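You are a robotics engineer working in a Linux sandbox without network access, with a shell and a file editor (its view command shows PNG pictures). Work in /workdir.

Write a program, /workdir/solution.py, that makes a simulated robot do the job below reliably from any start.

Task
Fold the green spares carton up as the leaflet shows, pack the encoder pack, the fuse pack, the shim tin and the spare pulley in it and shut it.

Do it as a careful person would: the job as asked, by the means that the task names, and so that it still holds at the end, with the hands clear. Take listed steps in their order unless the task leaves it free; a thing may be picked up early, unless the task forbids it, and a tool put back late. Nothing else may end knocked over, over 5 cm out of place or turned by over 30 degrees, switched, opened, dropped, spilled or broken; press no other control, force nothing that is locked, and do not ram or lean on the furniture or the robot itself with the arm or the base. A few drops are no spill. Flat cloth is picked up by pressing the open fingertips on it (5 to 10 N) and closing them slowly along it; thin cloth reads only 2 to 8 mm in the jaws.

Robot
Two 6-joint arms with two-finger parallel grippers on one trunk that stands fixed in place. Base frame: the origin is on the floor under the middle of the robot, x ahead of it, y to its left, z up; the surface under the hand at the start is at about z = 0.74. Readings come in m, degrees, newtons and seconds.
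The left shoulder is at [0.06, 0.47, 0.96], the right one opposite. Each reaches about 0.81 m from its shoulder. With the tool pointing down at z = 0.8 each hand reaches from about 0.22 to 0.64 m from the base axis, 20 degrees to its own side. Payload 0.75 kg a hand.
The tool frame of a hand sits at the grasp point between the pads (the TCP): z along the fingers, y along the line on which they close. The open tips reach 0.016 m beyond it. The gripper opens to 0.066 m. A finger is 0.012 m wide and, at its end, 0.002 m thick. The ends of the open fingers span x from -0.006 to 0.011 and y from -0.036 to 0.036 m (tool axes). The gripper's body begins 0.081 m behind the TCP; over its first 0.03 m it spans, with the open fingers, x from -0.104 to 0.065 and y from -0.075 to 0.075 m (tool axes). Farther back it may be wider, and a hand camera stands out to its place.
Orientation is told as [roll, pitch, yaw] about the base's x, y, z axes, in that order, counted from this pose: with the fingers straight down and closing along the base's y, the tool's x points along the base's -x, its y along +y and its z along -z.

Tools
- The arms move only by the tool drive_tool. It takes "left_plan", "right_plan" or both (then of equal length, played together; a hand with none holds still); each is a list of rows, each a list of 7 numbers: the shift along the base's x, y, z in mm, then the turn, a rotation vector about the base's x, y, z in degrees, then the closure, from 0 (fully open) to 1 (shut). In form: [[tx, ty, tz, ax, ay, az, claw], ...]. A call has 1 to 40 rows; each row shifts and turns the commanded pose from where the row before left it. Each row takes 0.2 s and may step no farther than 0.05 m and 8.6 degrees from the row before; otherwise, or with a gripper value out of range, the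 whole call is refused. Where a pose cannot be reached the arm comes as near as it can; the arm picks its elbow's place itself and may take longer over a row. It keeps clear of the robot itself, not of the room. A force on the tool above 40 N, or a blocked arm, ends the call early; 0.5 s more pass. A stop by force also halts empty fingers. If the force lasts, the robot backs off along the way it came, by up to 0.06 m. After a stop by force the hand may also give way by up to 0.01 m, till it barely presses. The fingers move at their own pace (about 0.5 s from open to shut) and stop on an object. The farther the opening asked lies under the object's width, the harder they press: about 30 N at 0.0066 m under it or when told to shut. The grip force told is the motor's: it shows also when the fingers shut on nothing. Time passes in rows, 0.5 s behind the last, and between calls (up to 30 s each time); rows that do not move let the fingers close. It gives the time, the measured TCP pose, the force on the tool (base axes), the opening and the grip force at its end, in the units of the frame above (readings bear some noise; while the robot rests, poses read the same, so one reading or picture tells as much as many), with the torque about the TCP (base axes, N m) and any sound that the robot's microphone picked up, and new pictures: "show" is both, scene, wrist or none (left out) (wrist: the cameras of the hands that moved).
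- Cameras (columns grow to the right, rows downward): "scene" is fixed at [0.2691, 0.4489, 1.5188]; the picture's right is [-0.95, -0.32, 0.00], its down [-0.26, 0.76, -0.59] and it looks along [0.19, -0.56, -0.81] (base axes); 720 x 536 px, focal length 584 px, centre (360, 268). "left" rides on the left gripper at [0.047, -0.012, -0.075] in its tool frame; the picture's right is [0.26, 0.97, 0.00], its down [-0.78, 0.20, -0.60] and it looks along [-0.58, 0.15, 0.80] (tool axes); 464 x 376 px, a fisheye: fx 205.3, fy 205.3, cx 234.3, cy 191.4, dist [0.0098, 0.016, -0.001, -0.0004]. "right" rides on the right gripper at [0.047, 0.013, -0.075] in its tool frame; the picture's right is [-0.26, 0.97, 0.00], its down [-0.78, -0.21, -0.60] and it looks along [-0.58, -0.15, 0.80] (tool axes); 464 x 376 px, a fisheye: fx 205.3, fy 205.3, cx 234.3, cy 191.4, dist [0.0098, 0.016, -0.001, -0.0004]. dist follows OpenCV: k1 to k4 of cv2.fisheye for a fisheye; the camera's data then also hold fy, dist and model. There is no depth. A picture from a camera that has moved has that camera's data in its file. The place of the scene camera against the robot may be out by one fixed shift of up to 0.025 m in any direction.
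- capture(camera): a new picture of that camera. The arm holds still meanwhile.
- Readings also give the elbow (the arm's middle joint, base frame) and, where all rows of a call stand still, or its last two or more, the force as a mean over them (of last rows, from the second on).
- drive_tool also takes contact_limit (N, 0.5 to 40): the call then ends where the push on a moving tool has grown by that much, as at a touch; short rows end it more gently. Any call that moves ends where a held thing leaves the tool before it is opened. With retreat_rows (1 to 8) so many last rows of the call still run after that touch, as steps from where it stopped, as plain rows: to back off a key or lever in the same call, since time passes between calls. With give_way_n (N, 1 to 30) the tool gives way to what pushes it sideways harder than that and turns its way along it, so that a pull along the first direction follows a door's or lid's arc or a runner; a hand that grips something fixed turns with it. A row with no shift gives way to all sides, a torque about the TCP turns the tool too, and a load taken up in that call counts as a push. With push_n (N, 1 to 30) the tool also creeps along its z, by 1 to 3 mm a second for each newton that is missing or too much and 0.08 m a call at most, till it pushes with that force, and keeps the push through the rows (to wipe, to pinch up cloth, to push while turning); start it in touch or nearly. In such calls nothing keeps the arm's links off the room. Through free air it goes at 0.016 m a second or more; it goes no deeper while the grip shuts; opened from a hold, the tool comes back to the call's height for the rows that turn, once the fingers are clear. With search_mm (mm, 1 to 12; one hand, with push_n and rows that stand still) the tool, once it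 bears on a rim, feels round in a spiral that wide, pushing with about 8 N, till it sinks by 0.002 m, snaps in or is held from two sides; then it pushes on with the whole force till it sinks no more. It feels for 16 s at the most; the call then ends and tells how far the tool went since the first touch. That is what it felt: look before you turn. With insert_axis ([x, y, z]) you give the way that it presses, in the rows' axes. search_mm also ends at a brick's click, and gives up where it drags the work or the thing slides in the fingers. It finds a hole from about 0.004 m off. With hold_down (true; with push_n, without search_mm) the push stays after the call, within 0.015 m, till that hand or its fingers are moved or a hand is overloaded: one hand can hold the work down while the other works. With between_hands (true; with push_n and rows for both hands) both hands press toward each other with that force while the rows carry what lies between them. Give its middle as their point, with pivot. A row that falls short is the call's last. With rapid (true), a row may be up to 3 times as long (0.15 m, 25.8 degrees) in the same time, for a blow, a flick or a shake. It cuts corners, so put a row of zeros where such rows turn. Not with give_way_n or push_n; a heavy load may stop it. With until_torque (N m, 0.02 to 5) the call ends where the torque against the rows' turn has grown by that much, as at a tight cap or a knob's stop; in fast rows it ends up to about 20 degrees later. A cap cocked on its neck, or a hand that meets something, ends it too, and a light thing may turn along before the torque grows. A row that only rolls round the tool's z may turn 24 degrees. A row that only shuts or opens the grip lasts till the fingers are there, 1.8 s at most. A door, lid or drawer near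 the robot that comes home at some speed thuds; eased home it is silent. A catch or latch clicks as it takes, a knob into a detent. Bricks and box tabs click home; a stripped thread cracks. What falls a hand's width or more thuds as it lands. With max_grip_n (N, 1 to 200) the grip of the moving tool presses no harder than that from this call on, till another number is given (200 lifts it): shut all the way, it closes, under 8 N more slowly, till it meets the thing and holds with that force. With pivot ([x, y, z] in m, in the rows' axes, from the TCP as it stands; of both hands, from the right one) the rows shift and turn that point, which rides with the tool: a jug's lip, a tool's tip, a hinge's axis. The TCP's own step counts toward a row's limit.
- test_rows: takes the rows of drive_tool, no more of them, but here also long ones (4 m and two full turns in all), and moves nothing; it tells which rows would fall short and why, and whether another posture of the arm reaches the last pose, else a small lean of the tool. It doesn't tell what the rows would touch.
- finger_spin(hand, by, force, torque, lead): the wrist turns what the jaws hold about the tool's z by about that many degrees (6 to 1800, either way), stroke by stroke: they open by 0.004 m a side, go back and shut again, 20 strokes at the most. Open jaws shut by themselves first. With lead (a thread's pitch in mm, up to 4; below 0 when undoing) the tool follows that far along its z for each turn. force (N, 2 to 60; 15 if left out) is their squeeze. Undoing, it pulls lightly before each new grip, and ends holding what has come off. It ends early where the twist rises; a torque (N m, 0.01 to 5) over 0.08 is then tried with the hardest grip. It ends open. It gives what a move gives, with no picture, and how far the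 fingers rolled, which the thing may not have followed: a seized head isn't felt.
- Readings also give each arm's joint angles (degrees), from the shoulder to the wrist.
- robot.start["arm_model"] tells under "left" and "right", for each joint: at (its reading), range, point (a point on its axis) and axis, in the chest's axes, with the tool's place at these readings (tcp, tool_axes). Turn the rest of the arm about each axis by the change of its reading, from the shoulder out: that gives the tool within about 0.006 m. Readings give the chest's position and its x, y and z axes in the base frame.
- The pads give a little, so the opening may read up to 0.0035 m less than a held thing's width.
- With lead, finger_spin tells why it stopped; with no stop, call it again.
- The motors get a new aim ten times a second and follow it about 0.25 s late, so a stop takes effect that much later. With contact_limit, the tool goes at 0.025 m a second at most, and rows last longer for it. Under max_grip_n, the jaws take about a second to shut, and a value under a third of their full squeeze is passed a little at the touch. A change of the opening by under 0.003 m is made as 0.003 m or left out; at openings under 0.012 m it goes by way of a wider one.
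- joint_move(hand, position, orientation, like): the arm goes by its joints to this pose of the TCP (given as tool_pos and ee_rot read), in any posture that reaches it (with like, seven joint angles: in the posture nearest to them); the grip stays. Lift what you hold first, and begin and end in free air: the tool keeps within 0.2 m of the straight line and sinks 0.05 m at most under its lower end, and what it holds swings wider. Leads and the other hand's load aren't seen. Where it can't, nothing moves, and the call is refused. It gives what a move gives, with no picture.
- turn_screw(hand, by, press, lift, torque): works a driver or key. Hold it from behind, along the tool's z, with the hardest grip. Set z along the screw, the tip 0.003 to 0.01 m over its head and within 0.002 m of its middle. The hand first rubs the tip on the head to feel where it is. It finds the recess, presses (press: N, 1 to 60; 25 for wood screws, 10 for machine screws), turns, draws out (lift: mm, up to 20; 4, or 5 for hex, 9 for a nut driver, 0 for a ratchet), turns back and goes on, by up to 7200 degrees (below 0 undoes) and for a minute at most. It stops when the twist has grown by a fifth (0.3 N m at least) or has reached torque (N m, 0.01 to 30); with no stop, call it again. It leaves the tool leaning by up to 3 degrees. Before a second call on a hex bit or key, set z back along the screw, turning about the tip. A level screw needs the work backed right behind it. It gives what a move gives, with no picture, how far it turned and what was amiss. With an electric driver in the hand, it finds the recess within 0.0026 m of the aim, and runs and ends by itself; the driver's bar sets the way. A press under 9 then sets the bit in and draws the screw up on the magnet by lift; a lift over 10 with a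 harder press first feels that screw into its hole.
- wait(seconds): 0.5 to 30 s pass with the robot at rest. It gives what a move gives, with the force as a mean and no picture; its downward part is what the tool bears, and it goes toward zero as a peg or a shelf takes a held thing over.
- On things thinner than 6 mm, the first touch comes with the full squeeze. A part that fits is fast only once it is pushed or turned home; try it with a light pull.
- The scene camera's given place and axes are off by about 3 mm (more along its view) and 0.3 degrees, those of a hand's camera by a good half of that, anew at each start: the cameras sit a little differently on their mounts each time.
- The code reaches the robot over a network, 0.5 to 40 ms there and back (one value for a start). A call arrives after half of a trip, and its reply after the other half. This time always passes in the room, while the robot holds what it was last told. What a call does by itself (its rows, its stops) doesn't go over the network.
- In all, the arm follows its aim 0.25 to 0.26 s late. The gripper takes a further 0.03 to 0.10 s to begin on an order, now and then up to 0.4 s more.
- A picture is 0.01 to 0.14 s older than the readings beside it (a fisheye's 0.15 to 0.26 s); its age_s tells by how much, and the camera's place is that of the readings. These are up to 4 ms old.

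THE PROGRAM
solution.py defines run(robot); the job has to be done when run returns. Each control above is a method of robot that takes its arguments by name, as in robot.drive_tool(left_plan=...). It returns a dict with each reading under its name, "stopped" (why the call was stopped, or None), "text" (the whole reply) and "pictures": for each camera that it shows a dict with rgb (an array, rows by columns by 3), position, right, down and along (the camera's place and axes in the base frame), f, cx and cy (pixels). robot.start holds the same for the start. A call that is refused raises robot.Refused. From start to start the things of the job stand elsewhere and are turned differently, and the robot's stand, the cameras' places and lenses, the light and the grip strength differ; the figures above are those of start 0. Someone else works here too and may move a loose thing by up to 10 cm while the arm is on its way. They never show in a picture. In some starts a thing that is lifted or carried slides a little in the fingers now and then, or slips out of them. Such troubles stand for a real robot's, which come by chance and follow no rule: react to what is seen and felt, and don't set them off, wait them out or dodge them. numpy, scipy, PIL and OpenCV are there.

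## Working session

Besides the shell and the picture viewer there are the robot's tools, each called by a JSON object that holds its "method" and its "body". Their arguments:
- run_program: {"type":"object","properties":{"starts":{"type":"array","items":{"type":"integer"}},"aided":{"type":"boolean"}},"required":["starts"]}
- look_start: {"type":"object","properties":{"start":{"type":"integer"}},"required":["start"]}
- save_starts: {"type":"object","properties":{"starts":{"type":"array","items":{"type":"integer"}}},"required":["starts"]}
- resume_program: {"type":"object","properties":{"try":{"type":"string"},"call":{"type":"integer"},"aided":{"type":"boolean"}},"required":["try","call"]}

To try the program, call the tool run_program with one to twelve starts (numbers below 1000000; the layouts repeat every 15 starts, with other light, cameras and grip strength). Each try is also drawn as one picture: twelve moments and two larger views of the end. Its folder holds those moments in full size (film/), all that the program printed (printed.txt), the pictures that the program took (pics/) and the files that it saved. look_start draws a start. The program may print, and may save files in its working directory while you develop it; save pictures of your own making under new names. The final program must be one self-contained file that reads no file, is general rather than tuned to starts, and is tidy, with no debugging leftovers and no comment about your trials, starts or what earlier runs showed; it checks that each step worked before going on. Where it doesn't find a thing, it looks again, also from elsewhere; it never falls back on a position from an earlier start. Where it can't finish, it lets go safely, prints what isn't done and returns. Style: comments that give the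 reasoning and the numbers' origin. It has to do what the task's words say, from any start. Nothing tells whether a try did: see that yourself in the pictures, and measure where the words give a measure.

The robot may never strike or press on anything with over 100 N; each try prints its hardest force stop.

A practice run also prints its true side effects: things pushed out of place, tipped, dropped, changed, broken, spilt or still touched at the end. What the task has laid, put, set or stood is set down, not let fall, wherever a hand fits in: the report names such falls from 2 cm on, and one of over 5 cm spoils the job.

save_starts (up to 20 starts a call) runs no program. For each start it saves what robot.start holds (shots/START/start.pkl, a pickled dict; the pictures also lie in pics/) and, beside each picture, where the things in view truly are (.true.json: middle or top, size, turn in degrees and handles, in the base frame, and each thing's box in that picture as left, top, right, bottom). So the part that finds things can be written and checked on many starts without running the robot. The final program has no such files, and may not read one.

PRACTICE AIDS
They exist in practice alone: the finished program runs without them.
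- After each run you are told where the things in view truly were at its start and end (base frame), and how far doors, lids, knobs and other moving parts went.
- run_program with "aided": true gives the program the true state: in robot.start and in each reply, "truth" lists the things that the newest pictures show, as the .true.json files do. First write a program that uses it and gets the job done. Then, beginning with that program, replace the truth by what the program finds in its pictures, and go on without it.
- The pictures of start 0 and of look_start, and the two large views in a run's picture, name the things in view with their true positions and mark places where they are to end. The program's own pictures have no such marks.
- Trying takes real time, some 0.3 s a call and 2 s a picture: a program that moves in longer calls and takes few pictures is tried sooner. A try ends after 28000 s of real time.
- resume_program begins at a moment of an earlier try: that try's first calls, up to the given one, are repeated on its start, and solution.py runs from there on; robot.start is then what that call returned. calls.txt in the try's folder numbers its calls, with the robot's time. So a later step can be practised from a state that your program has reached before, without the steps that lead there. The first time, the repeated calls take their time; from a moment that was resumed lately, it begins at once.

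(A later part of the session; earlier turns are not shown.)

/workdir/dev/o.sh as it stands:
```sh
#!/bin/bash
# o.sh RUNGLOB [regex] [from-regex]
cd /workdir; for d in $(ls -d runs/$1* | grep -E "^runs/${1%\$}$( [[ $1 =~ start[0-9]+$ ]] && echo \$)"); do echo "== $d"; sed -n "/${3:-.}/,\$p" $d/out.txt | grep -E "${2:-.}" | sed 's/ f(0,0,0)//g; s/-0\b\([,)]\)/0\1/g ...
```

{"method": "resume_program", "body": {"try": "090_start34", "call": 296, "aided": true}}

```text
start 34: the program ran to its end; ended at 673 s after 95 calls; force stops 0; side effects: none; picture: runs/091_start34/film.png
truly, at the start (base frame, m): green spares carton middle [0.369, 0.091, 0.741], turned -120.0 degrees; encoder pack middle [0.635, 0.189, 0.749], turned -83.0 degrees; green spares carton inside top [0.37, 0.09, 0.743], turned -120.0 degrees; fuse pack middle [0.323, -0.188, 0.749], turned 45.0 degrees; shim tin middle [0.294, -0.06, 0.749], turned 4.0 degrees; spare pulley middle [0.293, 0.294, 0.748], turned -43.0 degrees; green spares carton right back ear middle [0.383, -0.048, 0.741], turned to 0.0 degrees (shut 90.0, open 0.0); green spares carton right side middle [0.312, -0.006, 0.741], turned to 0.0 degrees (shut 90.0, open 0.0); green spares carton right lid wing middle [0.459, -0.08, 0.741], turned to 0.0 degrees (shut 90.0, open 0.0); green spares carton right front ear middle [0.238, 0.037, 0.741], turned to -0.0 degrees (shut 90.0, open 0.0); green spares carton back wall middle [0.441, 0.049, 0.741], turned to -0.0 degrees (shut 90.0, open 0.0); green spares carton lid middle [0.508, 0.01, 0.741], turned to -0.0 degrees (shut 90.0, open 0.0); scrap tray middle [0.505, -0.22, 0.754], turned -90.0 degrees; green spares carton front wall middle [0.297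, 0.133, 0.741], turned to -0.0 degrees (shut 90.0, open 0.0); green spares carton left front ear middle [0.352, 0.232, 0.741], turned to -0.0 degrees (shut 90.0, open 0.0); green spares carton lid flap middle [0.572, -0.027, 0.741], turned to 0.0 degrees (shut 90.0, open 0.0)
truly, at the end (base frame, m): green spares carton middle [0.348, -0.004, 0.741], turned -91.0 degrees; encoder pack middle [0.61, 0.265, 0.749], turned -83.0 degrees; green spares carton inside top [0.349, -0.004, 0.743], turned -91.0 degrees; fuse pack middle [0.323, -0.234, 0.749], turned 0.0 degrees; shim tin middle [0.295, -0.306, 0.749], turned 4.0 degrees; spare pulley middle [0.293, 0.294, 0.748], turned -43.0 degrees; green spares carton left lid wing middle [0.505, 0.078, 0.784], turned to 97.3 degrees (shut 90.0, open 0.0); green spares carton lid middle [0.505, -0.007, 0.768], turned to -0.0 degrees (shut 90.0, open 0.0); green spares carton lid flap middle [0.576, -0.008, 0.787], turned to 0.0 degrees (shut 90.0, open 0.0); green spares carton left back ear middle [0.406, 0.061, 0.762], turned to 91.6 degrees (shut 90.0, open 0.0); green spares carton back wall middle [0.43, -0.006, 0.747], turned to 15.3 degrees (shut 90.0, open 0.0); green spares carton right back ear middle [0.405, -0.073, 0.763], turned to 88.5 degrees (shut 90.0, open 0.0); green spares carton left side middle [0.349, 0.087, 0.763], turned to 91.5 degrees (shut 90.0, open 0.0); green spares carton right lid wing middle [0.506, -0.11, 0.769], turned to 1.5 degrees (shut 90.0, open 0.0); green spares carton right side middle [0.346, -0.096, 0.763], turned to 89.3 degrees (shut 90.0, open 0.0); scrap tray middle [0.505, -0.22, 0.754], turned -90.0 degrees
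truly, parts that move: green spares carton right back ear turns from 90 (shut) to 0 (open) degrees: 0 at the start, -77.2 to 160.7 on the way, 88.5 at the end; green spares carton right side turns from 90 (shut) to 0 (open) degrees: 0 at the start, 0 to 160.2 on the way, 89.3 at the end; green spares carton right lid wing turns from 90 (shut) to 0 (open) degrees: 0 at the start, 0 to 1.5 on the way, 1.5 at the end; green spares carton right front ear turns from 90 (shut) to 0 (open) degrees: -0 at the start, -77.2 to 142.5 on the way, 89.5 at the end; green spares carton back wall turns from 90 (shut) to 0 (open) degrees: -0 at the start, -0.3 to 16.4 on the way, 15.3 at the end; green spares carton lid turns from 90 (shut) to 0 (open) degrees: -0 at the start, -0.4 to 9.1 on the way, -0 at the end; green spares carton front wall turns from 90 (shut) to 0 (open) degrees: -0 at the start, -0 to 90.7 on the way, 89.3 at the end; green spares carton left front ear turns from 90 (shut) to 0 (open) degrees: -0 at the start, -78.5 to 139.4 on the way, 89.6 at the end
```

```bash
cd /workdir; grep -E "Again|slide|float_lid.* m0|MARK|hover.* m0" runs/091_start34/out.txt | sed -E 's/ F\([^)]*\)//g; s/ w[0-9]+\/[0-9]+//g' | cut -c1-165
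```

```text
   >> #0 hover:1322 r m0.89 fix(1.1,-4.2,0.7,-0.5,0.6,0.1) true (391,43,-9) est (0.6,-0.4,-0.4)  lbe=-44 rbe=89
   >> #1 hover:1322 l m0.87 fix(0.1,0.3,-3.2,-0.9,2.1,1.1) true (390,42,-9) est (0.9,-0.7,0.1) tilt 2 lbe=-44 rbe=89
[532] slide:1375 R(7,53,7) e(-6.6,-2.2,-2.1) f(1,3,-9) L(100,-24,3) e(-1.1,0.9,-0.1) f(0,3,-9) 
[533] slide:1375 R(7,53,7) e(-6.6,-1.9,-2.3) f(3,2,-9) L(100,-24,3) e(-1.1,1.0,-0.1) f(1,3,-9) 
[534] slide:1375 R(9,53,6) e(-4.7,-2.2,-2.5) f(4,1,-9) L(100,-24,3) e(-1.0,1.1,0.1) f(1,3,-9) 
[535] slide:1383 R(-3,27,16) e(-0.2,-0.2,-2.4) f(0,0,0) L(97,-34,11) e(-1.3,0.4,-3.6) f(0,0,0) 
[536] slide:1384 R(-4,27,74) e(-0.6,-0.2,-2.1) f(0,0,0) L(98,-33,72) e(1.8,0.9,0.7) f(0,0,0) 
   >> #2 slide:1385 l m0.87 fix(1.0,-0.5,0.6,0.3,1.6,1.8) true (390,18,-1) est (2.4,-2.0,0.1)  lbe=-44 rbe=89
   >> #3 hover:1322 r m0.88 fix(1.3,-4.6,0.2,-0.2,0.5,0.2) true (390,18,-1) est (1.6,-0.4,-0.6)  lbe=-44 rbe=89
MARK bear2 call 338 t 574.4
   >> #7 float_lid:1771 l m0.90 fix(-0.7,-0.1,2.2,-0.9,2.3,1.1) true (349,0,0) est (-0.2,0.9,-0.1)  lbe=92 rbe=89
   >> #8 float_lid:1787 l m0.91 fix(-0.0,0.9,1.3,-0.9,2.2,1.1) true (348,-3,-1) est (1.1,1.8,-0.1)  lbe=92 rbe=89 bw=-0~16
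MARK wing1 call 391 t 673.4
```

{"method": "run_program", "body": {"starts": [50,46,24,25,29,34], "aided": true}}

```text
start 50: the program ran to its end; ended at 1130 s after 633 calls; force stops 0; side effects: none; picture: runs/092_start50/film.png
truly, at the start (base frame, m): green spares carton middle [0.387, 0.055, 0.741], turned -110.0 degrees; encoder pack middle [0.444, 0.228, 0.749], turned -24.0 degrees; green spares carton inside top [0.389, 0.055, 0.743], turned -110.0 degrees; fuse pack middle [0.524, -0.185, 0.749], turned 56.0 degrees; shim tin middle [0.347, -0.206, 0.749], turned -114.0 degrees; spare pulley middle [0.584, 0.209, 0.748], turned -45.0 degrees; green spares carton left front ear middle [0.345, 0.19, 0.741], turned to -0.0 degrees (shut 90.0, open 0.0); green spares carton front wall middle [0.309, 0.083, 0.741], turned to -0.0 degrees (shut 90.0, open 0.0); green spares carton wall top middle [0.285, 0.092, 0.741], turned to -0.0 degrees (shut 90.0, open 0.0); green spares carton inner wall middle [0.262, 0.1, 0.741], turned to 0.0 degrees (shut 90.0, open 0.0); green spares carton left side middle [0.425, 0.162, 0.741], turned to 0.0 degrees (shut 90.0, open 0.0); green spares carton right front ear middle [0.269, -0.023, 0.741], turned to -0.0 degrees (shut 90.0, open 0.0); green spares carton right side middle [0.349, -0.051, 0.741], turned to 0.0 degrees (shut 90.0, open 0.0); green spares carton left back ear middle [0.503, 0.134, 0.741], turned to 0.0 degrees (shut 90.0, open 0.0); green spares carton back wall middle [0.466, 0.027, 0.741], turned to -0.0 degrees (shut 90.0, open 0.0); green spares carton right back ear middle [0.427, -0.079, 0.741], turned to 0.0 degrees (shut 90.0, open 0.0)
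truly, at the end (base frame, m): green spares carton middle [0.39, -0.029, 0.741], turned 0.0 degrees; green spares carton inside top [0.39, -0.027, 0.743], turned 0.0 degrees; green spares carton wall top middle [0.389, -0.087, 0.785], turned to 83.7 degrees (shut 90.0, open 0.0); green spares carton front wall middle [0.389, -0.09, 0.763], turned to 89.3 degrees (shut 90.0, open 0.0); green spares carton inner wall middle [0.389, -0.083, 0.764], turned to 95.3 degrees (shut 90.0, open 0.0); green spares carton lid flap middle [0.389, -0.079, 0.765], turned to 85.6 degrees (shut 90.0, open 0.0); yellow tray middle [0.405, 0.32, 0.752], turned -180.0 degrees; scrap tray middle [0.505, -0.32, 0.754], turned -90.0 degrees; green spares carton back wall middle [0.39, 0.034, 0.763], turned to 87.2 degrees (shut 90.0, open 0.0); green spares carton lid middle [0.39, -0.022, 0.783], turned to 94.0 degrees (shut 90.0, open 0.0); green spares carton right side middle [0.48, -0.029, 0.763], turned to 91.7 degrees (shut 90.0, open 0.0); green spares carton left lid wing middle [0.305, -0.023, 0.768], turned to 97.9 degrees (shut 90.0, open 0.0); green spares carton left side middle [0.298, -0.028, 0.763], turned to 90.8 degrees (shut 90.0, open 0.0); green wheel middle [0.455, -0.48, 0.901], turned -90.0 degrees; roller spacer middle [0.455, -0.48, 0.92], turned -90.0 degrees; orange wheel middle [0.455, -0.48, 0.863], turned -90.0 degrees
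truly, parts that move: green spares carton left front ear turns from 90 (shut) to 0 (open) degrees: -0 at the start, -77.9 to 143.7 on the way, 89.6 at the end; green spares carton front wall turns from 90 (shut) to 0 (open) degrees: -0 at the start, -0 to 90.7 on the way, 89.3 at the end; green spares carton wall top turns from 90 (shut) to 0 (open) degrees: -0 at the start, -0 to 97.5 on the way, 83.7 at the end; green spares carton inner wall turns from 90 (shut) to 0 (open) degrees: 0 at the start, 0 to 109.4 on the way, 95.3 at the end; green spares carton left side turns from 90 (shut) to 0 (open) degrees: 0 at the start, 0 to 160.4 on the way, 90.8 at the end; green spares carton right front ear turns from 90 (shut) to 0 (open) degrees: -0 at the start, -78.2 to 141.1 on the way, 89.6 at the end; green spares carton right side turns from 90 (shut) to 0 (open) degrees: 0 at the start, 0 to 160.5 on the way, 91.7 at the end; green spares carton left back ear turns from 90 (shut) to 0 (open) degrees: 0 at the start, -77.9 to 160.4 on the way, 89.5 at the end

start 46: the program ran to its end; ended at 1065 s after 601 calls; force stops 0; side effects: none; picture: runs/092_start46/film.png
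truly, at the start (base frame, m): green spares carton middle [0.362, 0.058, 0.741], turned -95.0 degrees; encoder pack middle [0.614, 0.195, 0.749], turned 67.0 degrees; green spares carton inside top [0.363, 0.058, 0.743], turned -95.0 degrees; fuse pack middle [0.483, -0.163, 0.749], turned -27.0 degrees; shim tin middle [0.281, -0.13, 0.749], turned 125.0 degrees; spare pulley middle [0.265, 0.32, 0.748], turned 142.0 degrees; green spares carton right side middle [0.352, -0.055, 0.741], turned to 0.0 degrees (shut 90.0, open 0.0); green spares carton right front ear middle [0.267, -0.048, 0.741], turned to -0.0 degrees (shut 90.0, open 0.0); green spares carton right back ear middle [0.435, -0.062, 0.741], turned to 0.0 degrees (shut 90.0, open 0.0); green spares carton front wall middle [0.279, 0.064, 0.741], turned to -0.0 degrees (shut 90.0, open 0.0); green spares carton back wall middle [0.445, 0.051, 0.741], turned to -0.0 degrees (shut 90.0, open 0.0); green spares carton right lid wing middle [0.517, -0.058, 0.741], turned to 0.0 degrees (shut 90.0, open 0.0); green spares carton wall top middle [0.254, 0.066, 0.741], turned to -0.0 degrees (shut 90.0, open 0.0); yellow tray middle [0.405, 0.37, 0.752], turned -180.0 degrees; green spares carton inner wall middle [0.23, 0.068, 0.741], turned to -0.0 degrees (shut 90.0, open 0.0); green spares carton left side middle [0.371, 0.17, 0.741], turned to 0.0 degrees (shut 90.0, open 0.0)
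truly, at the end (base frame, m): green spares carton inside top [0.39, -0.026, 0.743], turned 0.0 degrees; green spares carton wall top middle [0.389, -0.086, 0.785], turned to 82.6 degrees (shut 90.0, open 0.0); green spares carton front wall middle [0.389, -0.089, 0.763], turned to 89.4 degrees (shut 90.0, open 0.0); green spares carton inner wall middle [0.389, -0.082, 0.764], turned to 96.4 degrees (shut 90.0, open 0.0); green spares carton lid flap middle [0.389, -0.078, 0.766], turned to 85.9 degrees (shut 90.0, open 0.0); scrap tray middle [0.505, -0.27, 0.754], turned -90.0 degrees; green spares carton lid middle [0.39, -0.02, 0.784], turned to 93.6 degrees (shut 90.0, open 0.0); green spares carton back wall middle [0.39, 0.035, 0.763], turned to 87.1 degrees (shut 90.0, open 0.0); yellow tray middle [0.405, 0.37, 0.752], turned -180.0 degrees; green wheel middle [0.455, -0.43, 0.901], turned -90.0 degrees; roller spacer middle [0.455, -0.43, 0.92], turned -90.0 degrees; roller spacer middle [0.455, -0.43, 0.882], turned -90.0 degrees; roller bearing middle [0.455, -0.43, 0.937], turned -90.0 degrees; orange wheel middle [0.455, -0.43, 0.863], turned -90.0 degrees; roller spacer middle [0.455, -0.43, 0.845], turned -90.0 degrees; green spares carton right side middle [0.48, -0.028, 0.763], turned to 91.7 degrees (shut 90.0, open 0.0)
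truly, parts that move: green spares carton right side turns from 90 (shut) to 0 (open) degrees: 0 at the start, 0 to 160.2 on the way, 91.7 at the end; green spares carton right front ear turns from 90 (shut) to 0 (open) degrees: -0 at the start, -77.3 to 142.2 on the way, 89.6 at the end; green spares carton right back ear turns from 90 (shut) to 0 (open) degrees: 0 at the start, -77.2 to 159.8 on the way, 89.4 at the end; green spares carton front wall turns from 90 (shut) to 0 (open) degrees: -0 at the start, -0 to 90.7 on the way, 89.4 at the end; green spares carton back wall turns from 90 (shut) to 0 (open) degrees: -0 at the start, -0.3 to 90.6 on the way, 87.1 at the end; green spares carton right lid wing turns from 90 (shut) to 0 (open) degrees: 0 at the start, 0 to 168.3 on the way, 99.6 at the end; green spares carton wall top turns from 90 (shut) to 0 (open) degrees: -0 at the start, -0 to 97.1 on the way, 82.6 at the end; green spares carton inner wall turns from 90 (shut) to 0 (open) degrees: -0 at the start, -0 to 108.7 on the way, 96.4 at the end

start 24: the program ran to its end; ended at 1089 s after 607 calls; force stops 0; side effects: none; picture: runs/092_start24/film.png
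truly, at the start (base frame, m): green spares carton middle [0.354, 0.025, 0.741], turned -86.0 degrees; encoder pack middle [0.384, 0.191, 0.749], turned -86.0 degrees; green spares carton inside top [0.356, 0.025, 0.743], turned -86.0 degrees; fuse pack middle [0.432, -0.19, 0.749], turned -102.0 degrees; shim tin middle [0.293, -0.195, 0.749], turned -70.0 degrees; spare pulley middle [0.567, 0.194, 0.748], turned 90.0 degrees; green spares carton right side middle [0.361, -0.088, 0.741], turned to 0.0 degrees (shut 90.0, open 0.0); green spares carton right back ear middle [0.444, -0.082, 0.741], turned to 0.0 degrees (shut 90.0, open 0.0); green spares carton right front ear middle [0.276, -0.093, 0.741], turned to -0.0 degrees (shut 90.0, open 0.0); scrap tray middle [0.505, -0.32, 0.754], turned -90.0 degrees; green spares carton right lid wing middle [0.524, -0.067, 0.741], turned to 0.0 degrees (shut 90.0, open 0.0); roller spacer middle [0.455, -0.48, 0.92], turned -90.0 degrees; green spares carton left side middle [0.347, 0.138, 0.741], turned to 0.0 degrees (shut 90.0, open 0.0); green wheel middle [0.455, -0.48, 0.901], turned -90.0 degrees; green spares carton left front ear middle [0.261, 0.132, 0.741], turned to -0.0 degrees (shut 90.0, open 0.0); roller spacer middle [0.455, -0.48, 0.882], turned -90.0 degrees
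truly, at the end (base frame, m): green spares carton inside top [0.393, -0.024, 0.743], turned 0.0 degrees; green spares carton wall top middle [0.394, -0.084, 0.785], turned to 85.2 degrees (shut 90.0, open 0.0); green spares carton front wall middle [0.394, -0.087, 0.763], turned to 89.4 degrees (shut 90.0, open 0.0); green spares carton lid flap middle [0.394, -0.076, 0.769], turned to 86.3 degrees (shut 90.0, open 0.0); green spares carton inner wall middle [0.394, -0.08, 0.764], turned to 94.8 degrees (shut 90.0, open 0.0); yellow tray middle [0.405, 0.32, 0.752], turned -180.0 degrees; scrap tray middle [0.505, -0.32, 0.754], turned -90.0 degrees; green spares carton back wall middle [0.393, 0.037, 0.763], turned to 87.1 degrees (shut 90.0, open 0.0); green spares carton lid middle [0.393, -0.018, 0.785], turned to 92.1 degrees (shut 90.0, open 0.0); green spares carton right side middle [0.485, -0.025, 0.763], turned to 89.1 degrees (shut 90.0, open 0.0); green spares carton left lid wing middle [0.308, -0.022, 0.77], turned to 95.7 degrees (shut 90.0, open 0.0); green spares carton left side middle [0.302, -0.026, 0.763], turned to 91.6 degrees (shut 90.0, open 0.0); green wheel middle [0.455, -0.48, 0.901], turned -90.0 degrees; roller spacer middle [0.455, -0.48, 0.92], turned -90.0 degrees; roller bearing middle [0.455, -0.48, 0.937], turned -90.0 degrees; orange wheel middle [0.455, -0.48, 0.863], turned -90.0 degrees
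truly, parts that move: green spares carton right side turns from 90 (shut) to 0 (open) degrees: 0 at the start, 0 to 159.3 on the way, 89.1 at the end; green spares carton right back ear turns from 90 (shut) to 0 (open) degrees: 0 at the start, -74.8 to 159.7 on the way, 90.4 at the end; green spares carton right front ear turns from 90 (shut) to 0 (open) degrees: -0 at the start, -74.9 to 143.4 on the way, 89.5 at the end; green spares carton right lid wing turns from 90 (shut) to 0 (open) degrees: 0 at the start, 0 to 171.9 on the way, 95.7 at the end; green spares carton left side turns from 90 (shut) to 0 (open) degrees: 0 at the start, 0 to 160.3 on the way, 91.6 at the end; green spares carton left front ear turns from 90 (shut) to 0 (open) degrees: -0 at the start, -77.6 to 143.1 on the way, 89.6 at the end; green spares carton left back ear turns from 90 (shut) to 0 (open) degrees: 0 at the start, -77.6 to 164.4 on the way, 91.6 at the end; green spares carton left lid wing turns from 90 (shut) to 0 (open) degrees: 0 at the start, 0 to 168.5 on the way, 95.7 at the end

start 25: the program ran to its end; ended at 1060 s after 599 calls; force stops 1, the hardest at 40 N; side effects: none; picture: runs/092_start25/film.png
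truly, at the start (base frame, m): green spares carton middle [0.355, 0.05, 0.741], turned -85.0 degrees; encoder pack middle [0.324, 0.261, 0.749], turned -90.0 degrees; green spares carton inside top [0.357, 0.05, 0.743], turned -85.0 degrees; fuse pack middle [0.27, -0.176, 0.749], turned 95.0 degrees; shim tin middle [0.411, -0.112, 0.749], turned 1.0 degrees; spare pulley middle [0.477, 0.261, 0.748], turned -169.0 degrees; yellow tray middle [0.405, 0.37, 0.752], turned -180.0 degrees; green spares carton left back ear middle [0.428, 0.17, 0.741], turned to 0.0 degrees (shut 90.0, open 0.0); green spares carton left lid wing middle [0.509, 0.167, 0.741], turned to 0.0 degrees (shut 90.0, open 0.0); green spares carton left side middle [0.345, 0.163, 0.741], turned to 0.0 degrees (shut 90.0, open 0.0); green spares carton right side middle [0.365, -0.063, 0.741], turned to 0.0 degrees (shut 90.0, open 0.0); green spares carton right front ear middle [0.28, -0.07, 0.741], turned to -0.0 degrees (shut 90.0, open 0.0); green spares carton right back ear middle [0.448, -0.055, 0.741], turned to 0.0 degrees (shut 90.0, open 0.0); green spares carton left front ear middle [0.26, 0.155, 0.741], turned to -0.0 degrees (shut 90.0, open 0.0); green spares carton front wall middle [0.272, 0.043, 0.741], turned to -0.0 degrees (shut 90.0, open 0.0); stamp middle [0.275, 0.5, 0.764], turned 90.0 degrees
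truly, at the end (base frame, m): green spares carton inside top [0.386, -0.026, 0.743], turned 0.0 degrees; green spares carton wall top middle [0.386, -0.086, 0.785], turned to 83.0 degrees (shut 90.0, open 0.0); green spares carton front wall middle [0.386, -0.089, 0.763], turned to 89.4 degrees (shut 90.0, open 0.0); green spares carton inner wall middle [0.386, -0.082, 0.764], turned to 95.9 degrees (shut 90.0, open 0.0); green spares carton lid flap middle [0.386, -0.078, 0.766], turned to 85.8 degrees (shut 90.0, open 0.0); scrap tray middle [0.505, -0.27, 0.754], turned -90.0 degrees; green spares carton lid middle [0.386, -0.02, 0.784], turned to 93.7 degrees (shut 90.0, open 0.0); green spares carton back wall middle [0.385, 0.035, 0.763], turned to 87.2 degrees (shut 90.0, open 0.0); yellow tray middle [0.405, 0.37, 0.752], turned -180.0 degrees; green wheel middle [0.455, -0.43, 0.901], turned -90.0 degrees; roller spacer middle [0.455, -0.43, 0.92], turned -90.0 degrees; roller spacer middle [0.455, -0.43, 0.882], turned -90.0 degrees; roller bearing middle [0.455, -0.43, 0.937], turned -90.0 degrees; orange wheel middle [0.455, -0.43, 0.863], turned -90.0 degrees; roller thumb nut middle [0.455, -0.43, 0.95], turned -90.0 degrees; roller spacer middle [0.455, -0.43, 0.845], turned -90.0 degrees
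truly, parts that move: green spares carton left back ear turns from 90 (shut) to 0 (open) degrees: 0 at the start, -77.8 to 158 on the way, 89.4 at the end; green spares carton left lid wing turns from 90 (shut) to 0 (open) degrees: 0 at the start, 0 to 170.1 on the way, 97.7 at the end; green spares carton left side turns from 90 (shut) to 0 (open) degrees: 0 at the start, 0 to 160.4 on the way, 91.1 at the end; green spares carton right side turns from 90 (shut) to 0 (open) degrees: 0 at the start, 0 to 160.6 on the way, 91.7 at the end; green spares carton right front ear turns from 90 (shut) to 0 (open) degrees: -0 at the start, -78.6 to 143.7 on the way, 89.6 at the end; green spares carton right back ear turns from 90 (shut) to 0 (open) degrees: 0 at the start, -78.6 to 159 on the way, 90 at the end; green spares carton left front ear turns from 90 (shut) to 0 (open) degrees: -0 at the start, -77.8 to 142.4 on the way, 89.6 at the end; green spares carton front wall turns from 90 (shut) to 0 (open) degrees: -0 at the start, -0 to 90.7 on the way, 89.4 at the end

start 29: the program ran to its end; ended at 1130 s after 620 calls; force stops 0; side effects: none; picture: runs/092_start29/film.png
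truly, at the start (base frame, m): green spares carton middle [0.374, 0.015, 0.741], turned -94.0 degrees; encoder pack middle [0.345, 0.214, 0.749], turned 73.0 degrees; green spares carton inside top [0.376, 0.015, 0.743], turned -94.0 degrees; fuse pack middle [0.414, -0.17, 0.749], turned -75.0 degrees; shim tin middle [0.313, -0.155, 0.749], turned 166.0 degrees; spare pulley middle [0.634, 0.177, 0.748], turned 143.0 degrees; green spares carton left front ear middle [0.297, 0.133, 0.741], turned to -0.0 degrees (shut 90.0, open 0.0); green spares carton left side middle [0.382, 0.128, 0.741], turned to 0.0 degrees (shut 90.0, open 0.0); green spares carton front wall middle [0.291, 0.02, 0.741], turned to -0.0 degrees (shut 90.0, open 0.0); green spares carton wall top middle [0.266, 0.022, 0.741], turned to -0.0 degrees (shut 90.0, open 0.0); green spares carton inner wall middle [0.242, 0.024, 0.741], turned to 0.0 degrees (shut 90.0, open 0.0); green spares carton left back ear middle [0.464, 0.122, 0.741], turned to 0.0 degrees (shut 90.0, open 0.0); green spares carton back wall middle [0.457, 0.009, 0.741], turned to -0.0 degrees (shut 90.0, open 0.0); green spares carton right front ear middle [0.281, -0.092, 0.741], turned to -0.0 degrees (shut 90.0, open 0.0); yellow tray middle [0.405, 0.32, 0.752], turned -180.0 degrees; green spares carton left lid wing middle [0.545, 0.106, 0.741], turned to 0.0 degrees (shut 90.0, open 0.0)
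truly, at the end (base frame, m): green spares carton inside top [0.382, -0.024, 0.743], turned -2.0 degrees; green spares carton wall top middle [0.38, -0.084, 0.785], turned to 83.1 degrees (shut 90.0, open 0.0); green spares carton front wall middle [0.379, -0.087, 0.763], turned to 89.4 degrees (shut 90.0, open 0.0); green spares carton lid flap middle [0.38, -0.076, 0.769], turned to 87.1 degrees (shut 90.0, open 0.0); green spares carton inner wall middle [0.38, -0.08, 0.764], turned to 95.9 degrees (shut 90.0, open 0.0); yellow tray middle [0.405, 0.32, 0.752], turned -180.0 degrees; scrap tray middle [0.505, -0.32, 0.754], turned -90.0 degrees; green spares carton back wall middle [0.384, 0.037, 0.763], turned to 87.0 degrees (shut 90.0, open 0.0); green spares carton lid middle [0.382, -0.018, 0.785], turned to 92.2 degrees (shut 90.0, open 0.0); green spares carton right side middle [0.473, -0.029, 0.763], turned to 91.1 degrees (shut 90.0, open 0.0); green spares carton left lid wing middle [0.296, -0.018, 0.77], turned to 95.6 degrees (shut 90.0, open 0.0); green spares carton left side middle [0.291, -0.022, 0.763], turned to 91.6 degrees (shut 90.0, open 0.0); green wheel middle [0.455, -0.48, 0.901], turned -90.0 degrees; roller bearing middle [0.455, -0.48, 0.937], turned -90.0 degrees; orange wheel middle [0.455, -0.48, 0.863], turned -90.0 degrees; roller thumb nut middle [0.455, -0.48, 0.95], turned -90.0 degrees
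truly, parts that move: green spares carton left front ear turns from 90 (shut) to 0 (open) degrees: -0 at the start, -78.5 to 137.2 on the way, 89.6 at the end; green spares carton left side turns from 90 (shut) to 0 (open) degrees: 0 at the start, 0 to 160.6 on the way, 91.6 at the end; green spares carton front wall turns from 90 (shut) to 0 (open) degrees: -0 at the start, -0 to 90.7 on the way, 89.4 at the end; green spares carton wall top turns from 90 (shut) to 0 (open) degrees: -0 at the start, -0 to 98.3 on the way, 83.1 at the end; green spares carton inner wall turns from 90 (shut) to 0 (open) degrees: 0 at the start, 0 to 109 on the way, 95.9 at the end; green spares carton left back ear turns from 90 (shut) to 0 (open) degrees: 0 at the start, -78.5 to 157.4 on the way, 89.4 at the end; green spares carton back wall turns from 90 (shut) to 0 (open) degrees: -0 at the start, -0.1 to 90.7 on the way, 87 at the end; green spares carton right front ear turns from 90 (shut) to 0 (open) degrees: -0 at the start, -78 to 140.4 on the way, 89.6 at the end

start 34: the program ran to its end; ended at 1126 s after 631 calls; force stops 0; side effects: none; picture: runs/092_start34/film.png
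truly, at the start (base frame, m): green spares carton middle [0.369, 0.091, 0.741], turned -120.0 degrees; encoder pack middle [0.635, 0.189, 0.749], turned -83.0 degrees; green spares carton inside top [0.37, 0.09, 0.743], turned -120.0 degrees; fuse pack middle [0.323, -0.188, 0.749], turned 45.0 degrees; shim tin middle [0.294, -0.06, 0.749], turned 4.0 degrees; spare pulley middle [0.293, 0.294, 0.748], turned -43.0 degrees; green spares carton right back ear middle [0.383, -0.048, 0.741], turned to 0.0 degrees (shut 90.0, open 0.0); green spares carton right side middle [0.312, -0.006, 0.741], turned to 0.0 degrees (shut 90.0, open 0.0); green spares carton right lid wing middle [0.459, -0.08, 0.741], turned to 0.0 degrees (shut 90.0, open 0.0); green spares carton right front ear middle [0.238, 0.037, 0.741], turned to -0.0 degrees (shut 90.0, open 0.0); green spares carton back wall middle [0.441, 0.049, 0.741], turned to -0.0 degrees (shut 90.0, open 0.0); green spares carton lid middle [0.508, 0.01, 0.741], turned to -0.0 degrees (shut 90.0, open 0.0); scrap tray middle [0.505, -0.22, 0.754], turned -90.0 degrees; green spares carton front wall middle [0.297, 0.133, 0.741], turned to -0.0 degrees (shut 90.0, open 0.0); green spares carton left front ear middle [0.352, 0.232, 0.741], turned to -0.0 degrees (shut 90.0, open 0.0); green spares carton lid flap middle [0.572, -0.027, 0.741], turned to 0.0 degrees (shut 90.0, open 0.0)
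truly, at the end (base frame, m): green spares carton inside top [0.39, -0.023, 0.743], turned 0.0 degrees; green spares carton wall top middle [0.389, -0.084, 0.785], turned to 83.4 degrees (shut 90.0, open 0.0); green spares carton front wall middle [0.389, -0.087, 0.763], turned to 89.4 degrees (shut 90.0, open 0.0); green spares carton inner wall middle [0.389, -0.08, 0.764], turned to 95.6 degrees (shut 90.0, open 0.0); green spares carton lid flap middle [0.389, -0.075, 0.765], turned to 85.7 degrees (shut 90.0, open 0.0); scrap tray middle [0.505, -0.22, 0.754], turned -90.0 degrees; green wheel middle [0.455, -0.38, 0.901], turned -90.0 degrees; roller spacer middle [0.455, -0.38, 0.92], turned -90.0 degrees; roller spacer middle [0.455, -0.38, 0.882], turned -90.0 degrees; roller bearing middle [0.455, -0.38, 0.937], turned -90.0 degrees; orange wheel middle [0.455, -0.38, 0.863], turned -90.0 degrees; roller thumb nut middle [0.455, -0.38, 0.95], turned -90.0 degrees; roller spacer middle [0.455, -0.38, 0.845], turned -90.0 degrees; green wheel middle [0.455, -0.38, 0.826], turned -90.0 degrees; green spares carton lid middle [0.39, -0.018, 0.784], turned to 93.8 degrees (shut 90.0, open 0.0); roller spacer middle [0.455, -0.38, 0.807], turned -90.0 degrees
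truly, parts that move: green spares carton right back ear turns from 90 (shut) to 0 (open) degrees: 0 at the start, -78.1 to 158.4 on the way, 89.4 at the end; green spares carton right side turns from 90 (shut) to 0 (open) degrees: 0 at the start, 0 to 160.5 on the way, 91.7 at the end; green spares carton right lid wing turns from 90 (shut) to 0 (open) degrees: 0 at the start, 0 to 168.7 on the way, 99.9 at the end; green spares carton right front ear turns from 90 (shut) to 0 (open) degrees: -0 at the start, -78.1 to 143.5 on the way, 89.6 at the end; green spares carton back wall turns from 90 (shut) to 0 (open) degrees: -0 at the start, -0.9 to 90.6 on the way, 87.1 at the end; green spares carton lid turns from 90 (shut) to 0 (open) degrees: -0 at the start, -0.4 to 93.8 on the way, 93.8 at the end; green spares carton front wall turns from 90 (shut) to 0 (open) degrees: -0 at the start, -0 to 90.7 on the way, 89.4 at the end; green spares carton left front ear turns from 90 (shut) to 0 (open) degrees: -0 at the start, -78.5 to 141.5 on the way, 89.6 at the end
```

```bash
cd /workdir; ls src dev | head -80; awk 'length>120' src/[a-y]_*.py | head; wc -l src/*.py; W=170 dev/o.sh 092 "Again|FAIL|CRASH|packed|STOP" | head -60
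```

```text
dev:
b.sh
dry.py
e1.py
e10.py
e2.py
e3.py
e4.py
e5.py
e6.py
e7.py
e8.py
e9.py
ed.py
ends.py
fake.py
final_v1.py
geo.py
item_in.py
itemev.py
lay.py
lib0.py
lib1.py
lib2.py
m.sh
map.py
mont.py
o.sh
rl.py
s.sh
sinks.py
src_064
src_072
src_yaw0
steps.py
t1.py
t10.py
t11.py
t12.py
t13.py
t14.py
t15.py
t2.py
t3.py
t4.py
t5.py
t6.py
t7.py
t8.py
t9.py
tall.py
tk.sh
tk2.sh
tucks.py
vis0.py
vis1.py
x1.py
x2.py
x3.py
x4.py
x5.py

src:
a_model.py
b_vision.py
c_items.py
d_arm.py
e_table.py
f_front.py
g_back.py
h_shut.py
i_run.py
z_debug.py
   215 src/a_model.py
   280 src/b_vision.py
   171 src/c_items.py
   390 src/d_arm.py
   342 src/e_table.py
   289 src/f_front.py
   198 src/g_back.py
   217 src/h_shut.py
    83 src/i_run.py
   161 src/z_debug.py
  2346 total
== runs/092_start24
[429] roll_inner_wall:1643 R(-42,54,8) e(0.0,0.0,0.0) F(0,-2,1) w36/4 L(63,-27,6) e(0.0,0.0,0.0) F(-3,-2,2) w66/0 STOP stopped in row 1 (right hand): the held thing left 
packed {'enc': '(-10,50,179)', 'fus': '(18,-50,0)', 'shi': '(32,4,0)', 'spa': '(-21,-6,1)'}
== runs/092_start25
[402] press_tabs_home:1656 R(-59,53,11) e(0.0,0.0,0.0) F(3,-6,0) w20/0 STOP stopped in row 2 (left hand): the force on the tool passed its limit at 40 N (the readings are
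Again Trying to roll the inner wall in and lock it: stopped in row 2 (left hand): the force on the tool passed its limit at 40 N (the readings are from after the stop); t
[825] put_in:1937 R(285,-250,46) e(0.0,0.0,0.0) F(0,0,-2) w16/0 STOP stopped in row 5 (right hand): the held thing left the tool; the commanded pose is now the measured o
Again Trying to pack the fuse pack: stopped in row 5 (right hand): the held thing left the tool; the commanded pose is now the measured one pack:1923 put_in:1937 glide:95
packed {'enc': '(-7,51,-2)', 'fus': '(24,-47,1)', 'shi': '(30,4,1)', 'spa': '(-22,-8,-2)'}
== runs/092_start29
[439] roll_inner_wall:1643 R(-46,56,13) e(0.0,0.0,0.0) F(-3,2,2) w36/4 L(54,-27,6) e(0.0,0.0,0.0) F(0,-1,2) w66/0 STOP stopped in row 1 (right hand): the held thing left 
Again Trying to fold the tuck: the finger does not get under the tuck fold_tuck:1863 fold_flap:1829
Again Trying to fold the tuck: the finger does not get under the tuck fold_tuck:1863 fold_flap:1829
packed {'enc': '(-4,48,178)', 'fus': '(22,-48,3)', 'shi': '(29,5,1)', 'spa': '(-10,-8,0)'}
== runs/092_start34
[468] roll_inner_wall:1643 R(-46,55,7) e(0.0,0.0,0.0) F(-2,5,0) w36/4 L(59,-23,7) e(0.0,0.0,0.0) F(1,0,2) w66/0 STOP stopped in row 1 (right hand): the held thing left th
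packed {'enc': '(-10,49,179)', 'fus': '(23,-49,0)', 'shi': '(32,2,0)', 'spa': '(-20,-8,1)'}
== runs/092_start46
Again Trying to fold the right side up: the fingertip has slipped over the edge fold_side:1482 prise_up:1465
[438] roll_inner_wall:1643 R(-44,55,7) e(0.0,0.0,0.0) F(-1,3,1) w35/2 L(60,-21,7) e(0.0,0.0,0.0) F(1,0,4) w66/0 STOP stopped in row 1 (right hand): the held thing left th
packed {'enc': '(-10,49,-1)', 'fus': '(20,-47,4)', 'shi': '(33,4,0)', 'spa': '(-11,-7,-1)'}
== runs/092_start50
packed {'enc': '(-11,49,177)', 'fus': '(20,-48,2)', 'shi': '(28,2,0)', 'spa': '(-21,-9,0)'}
```

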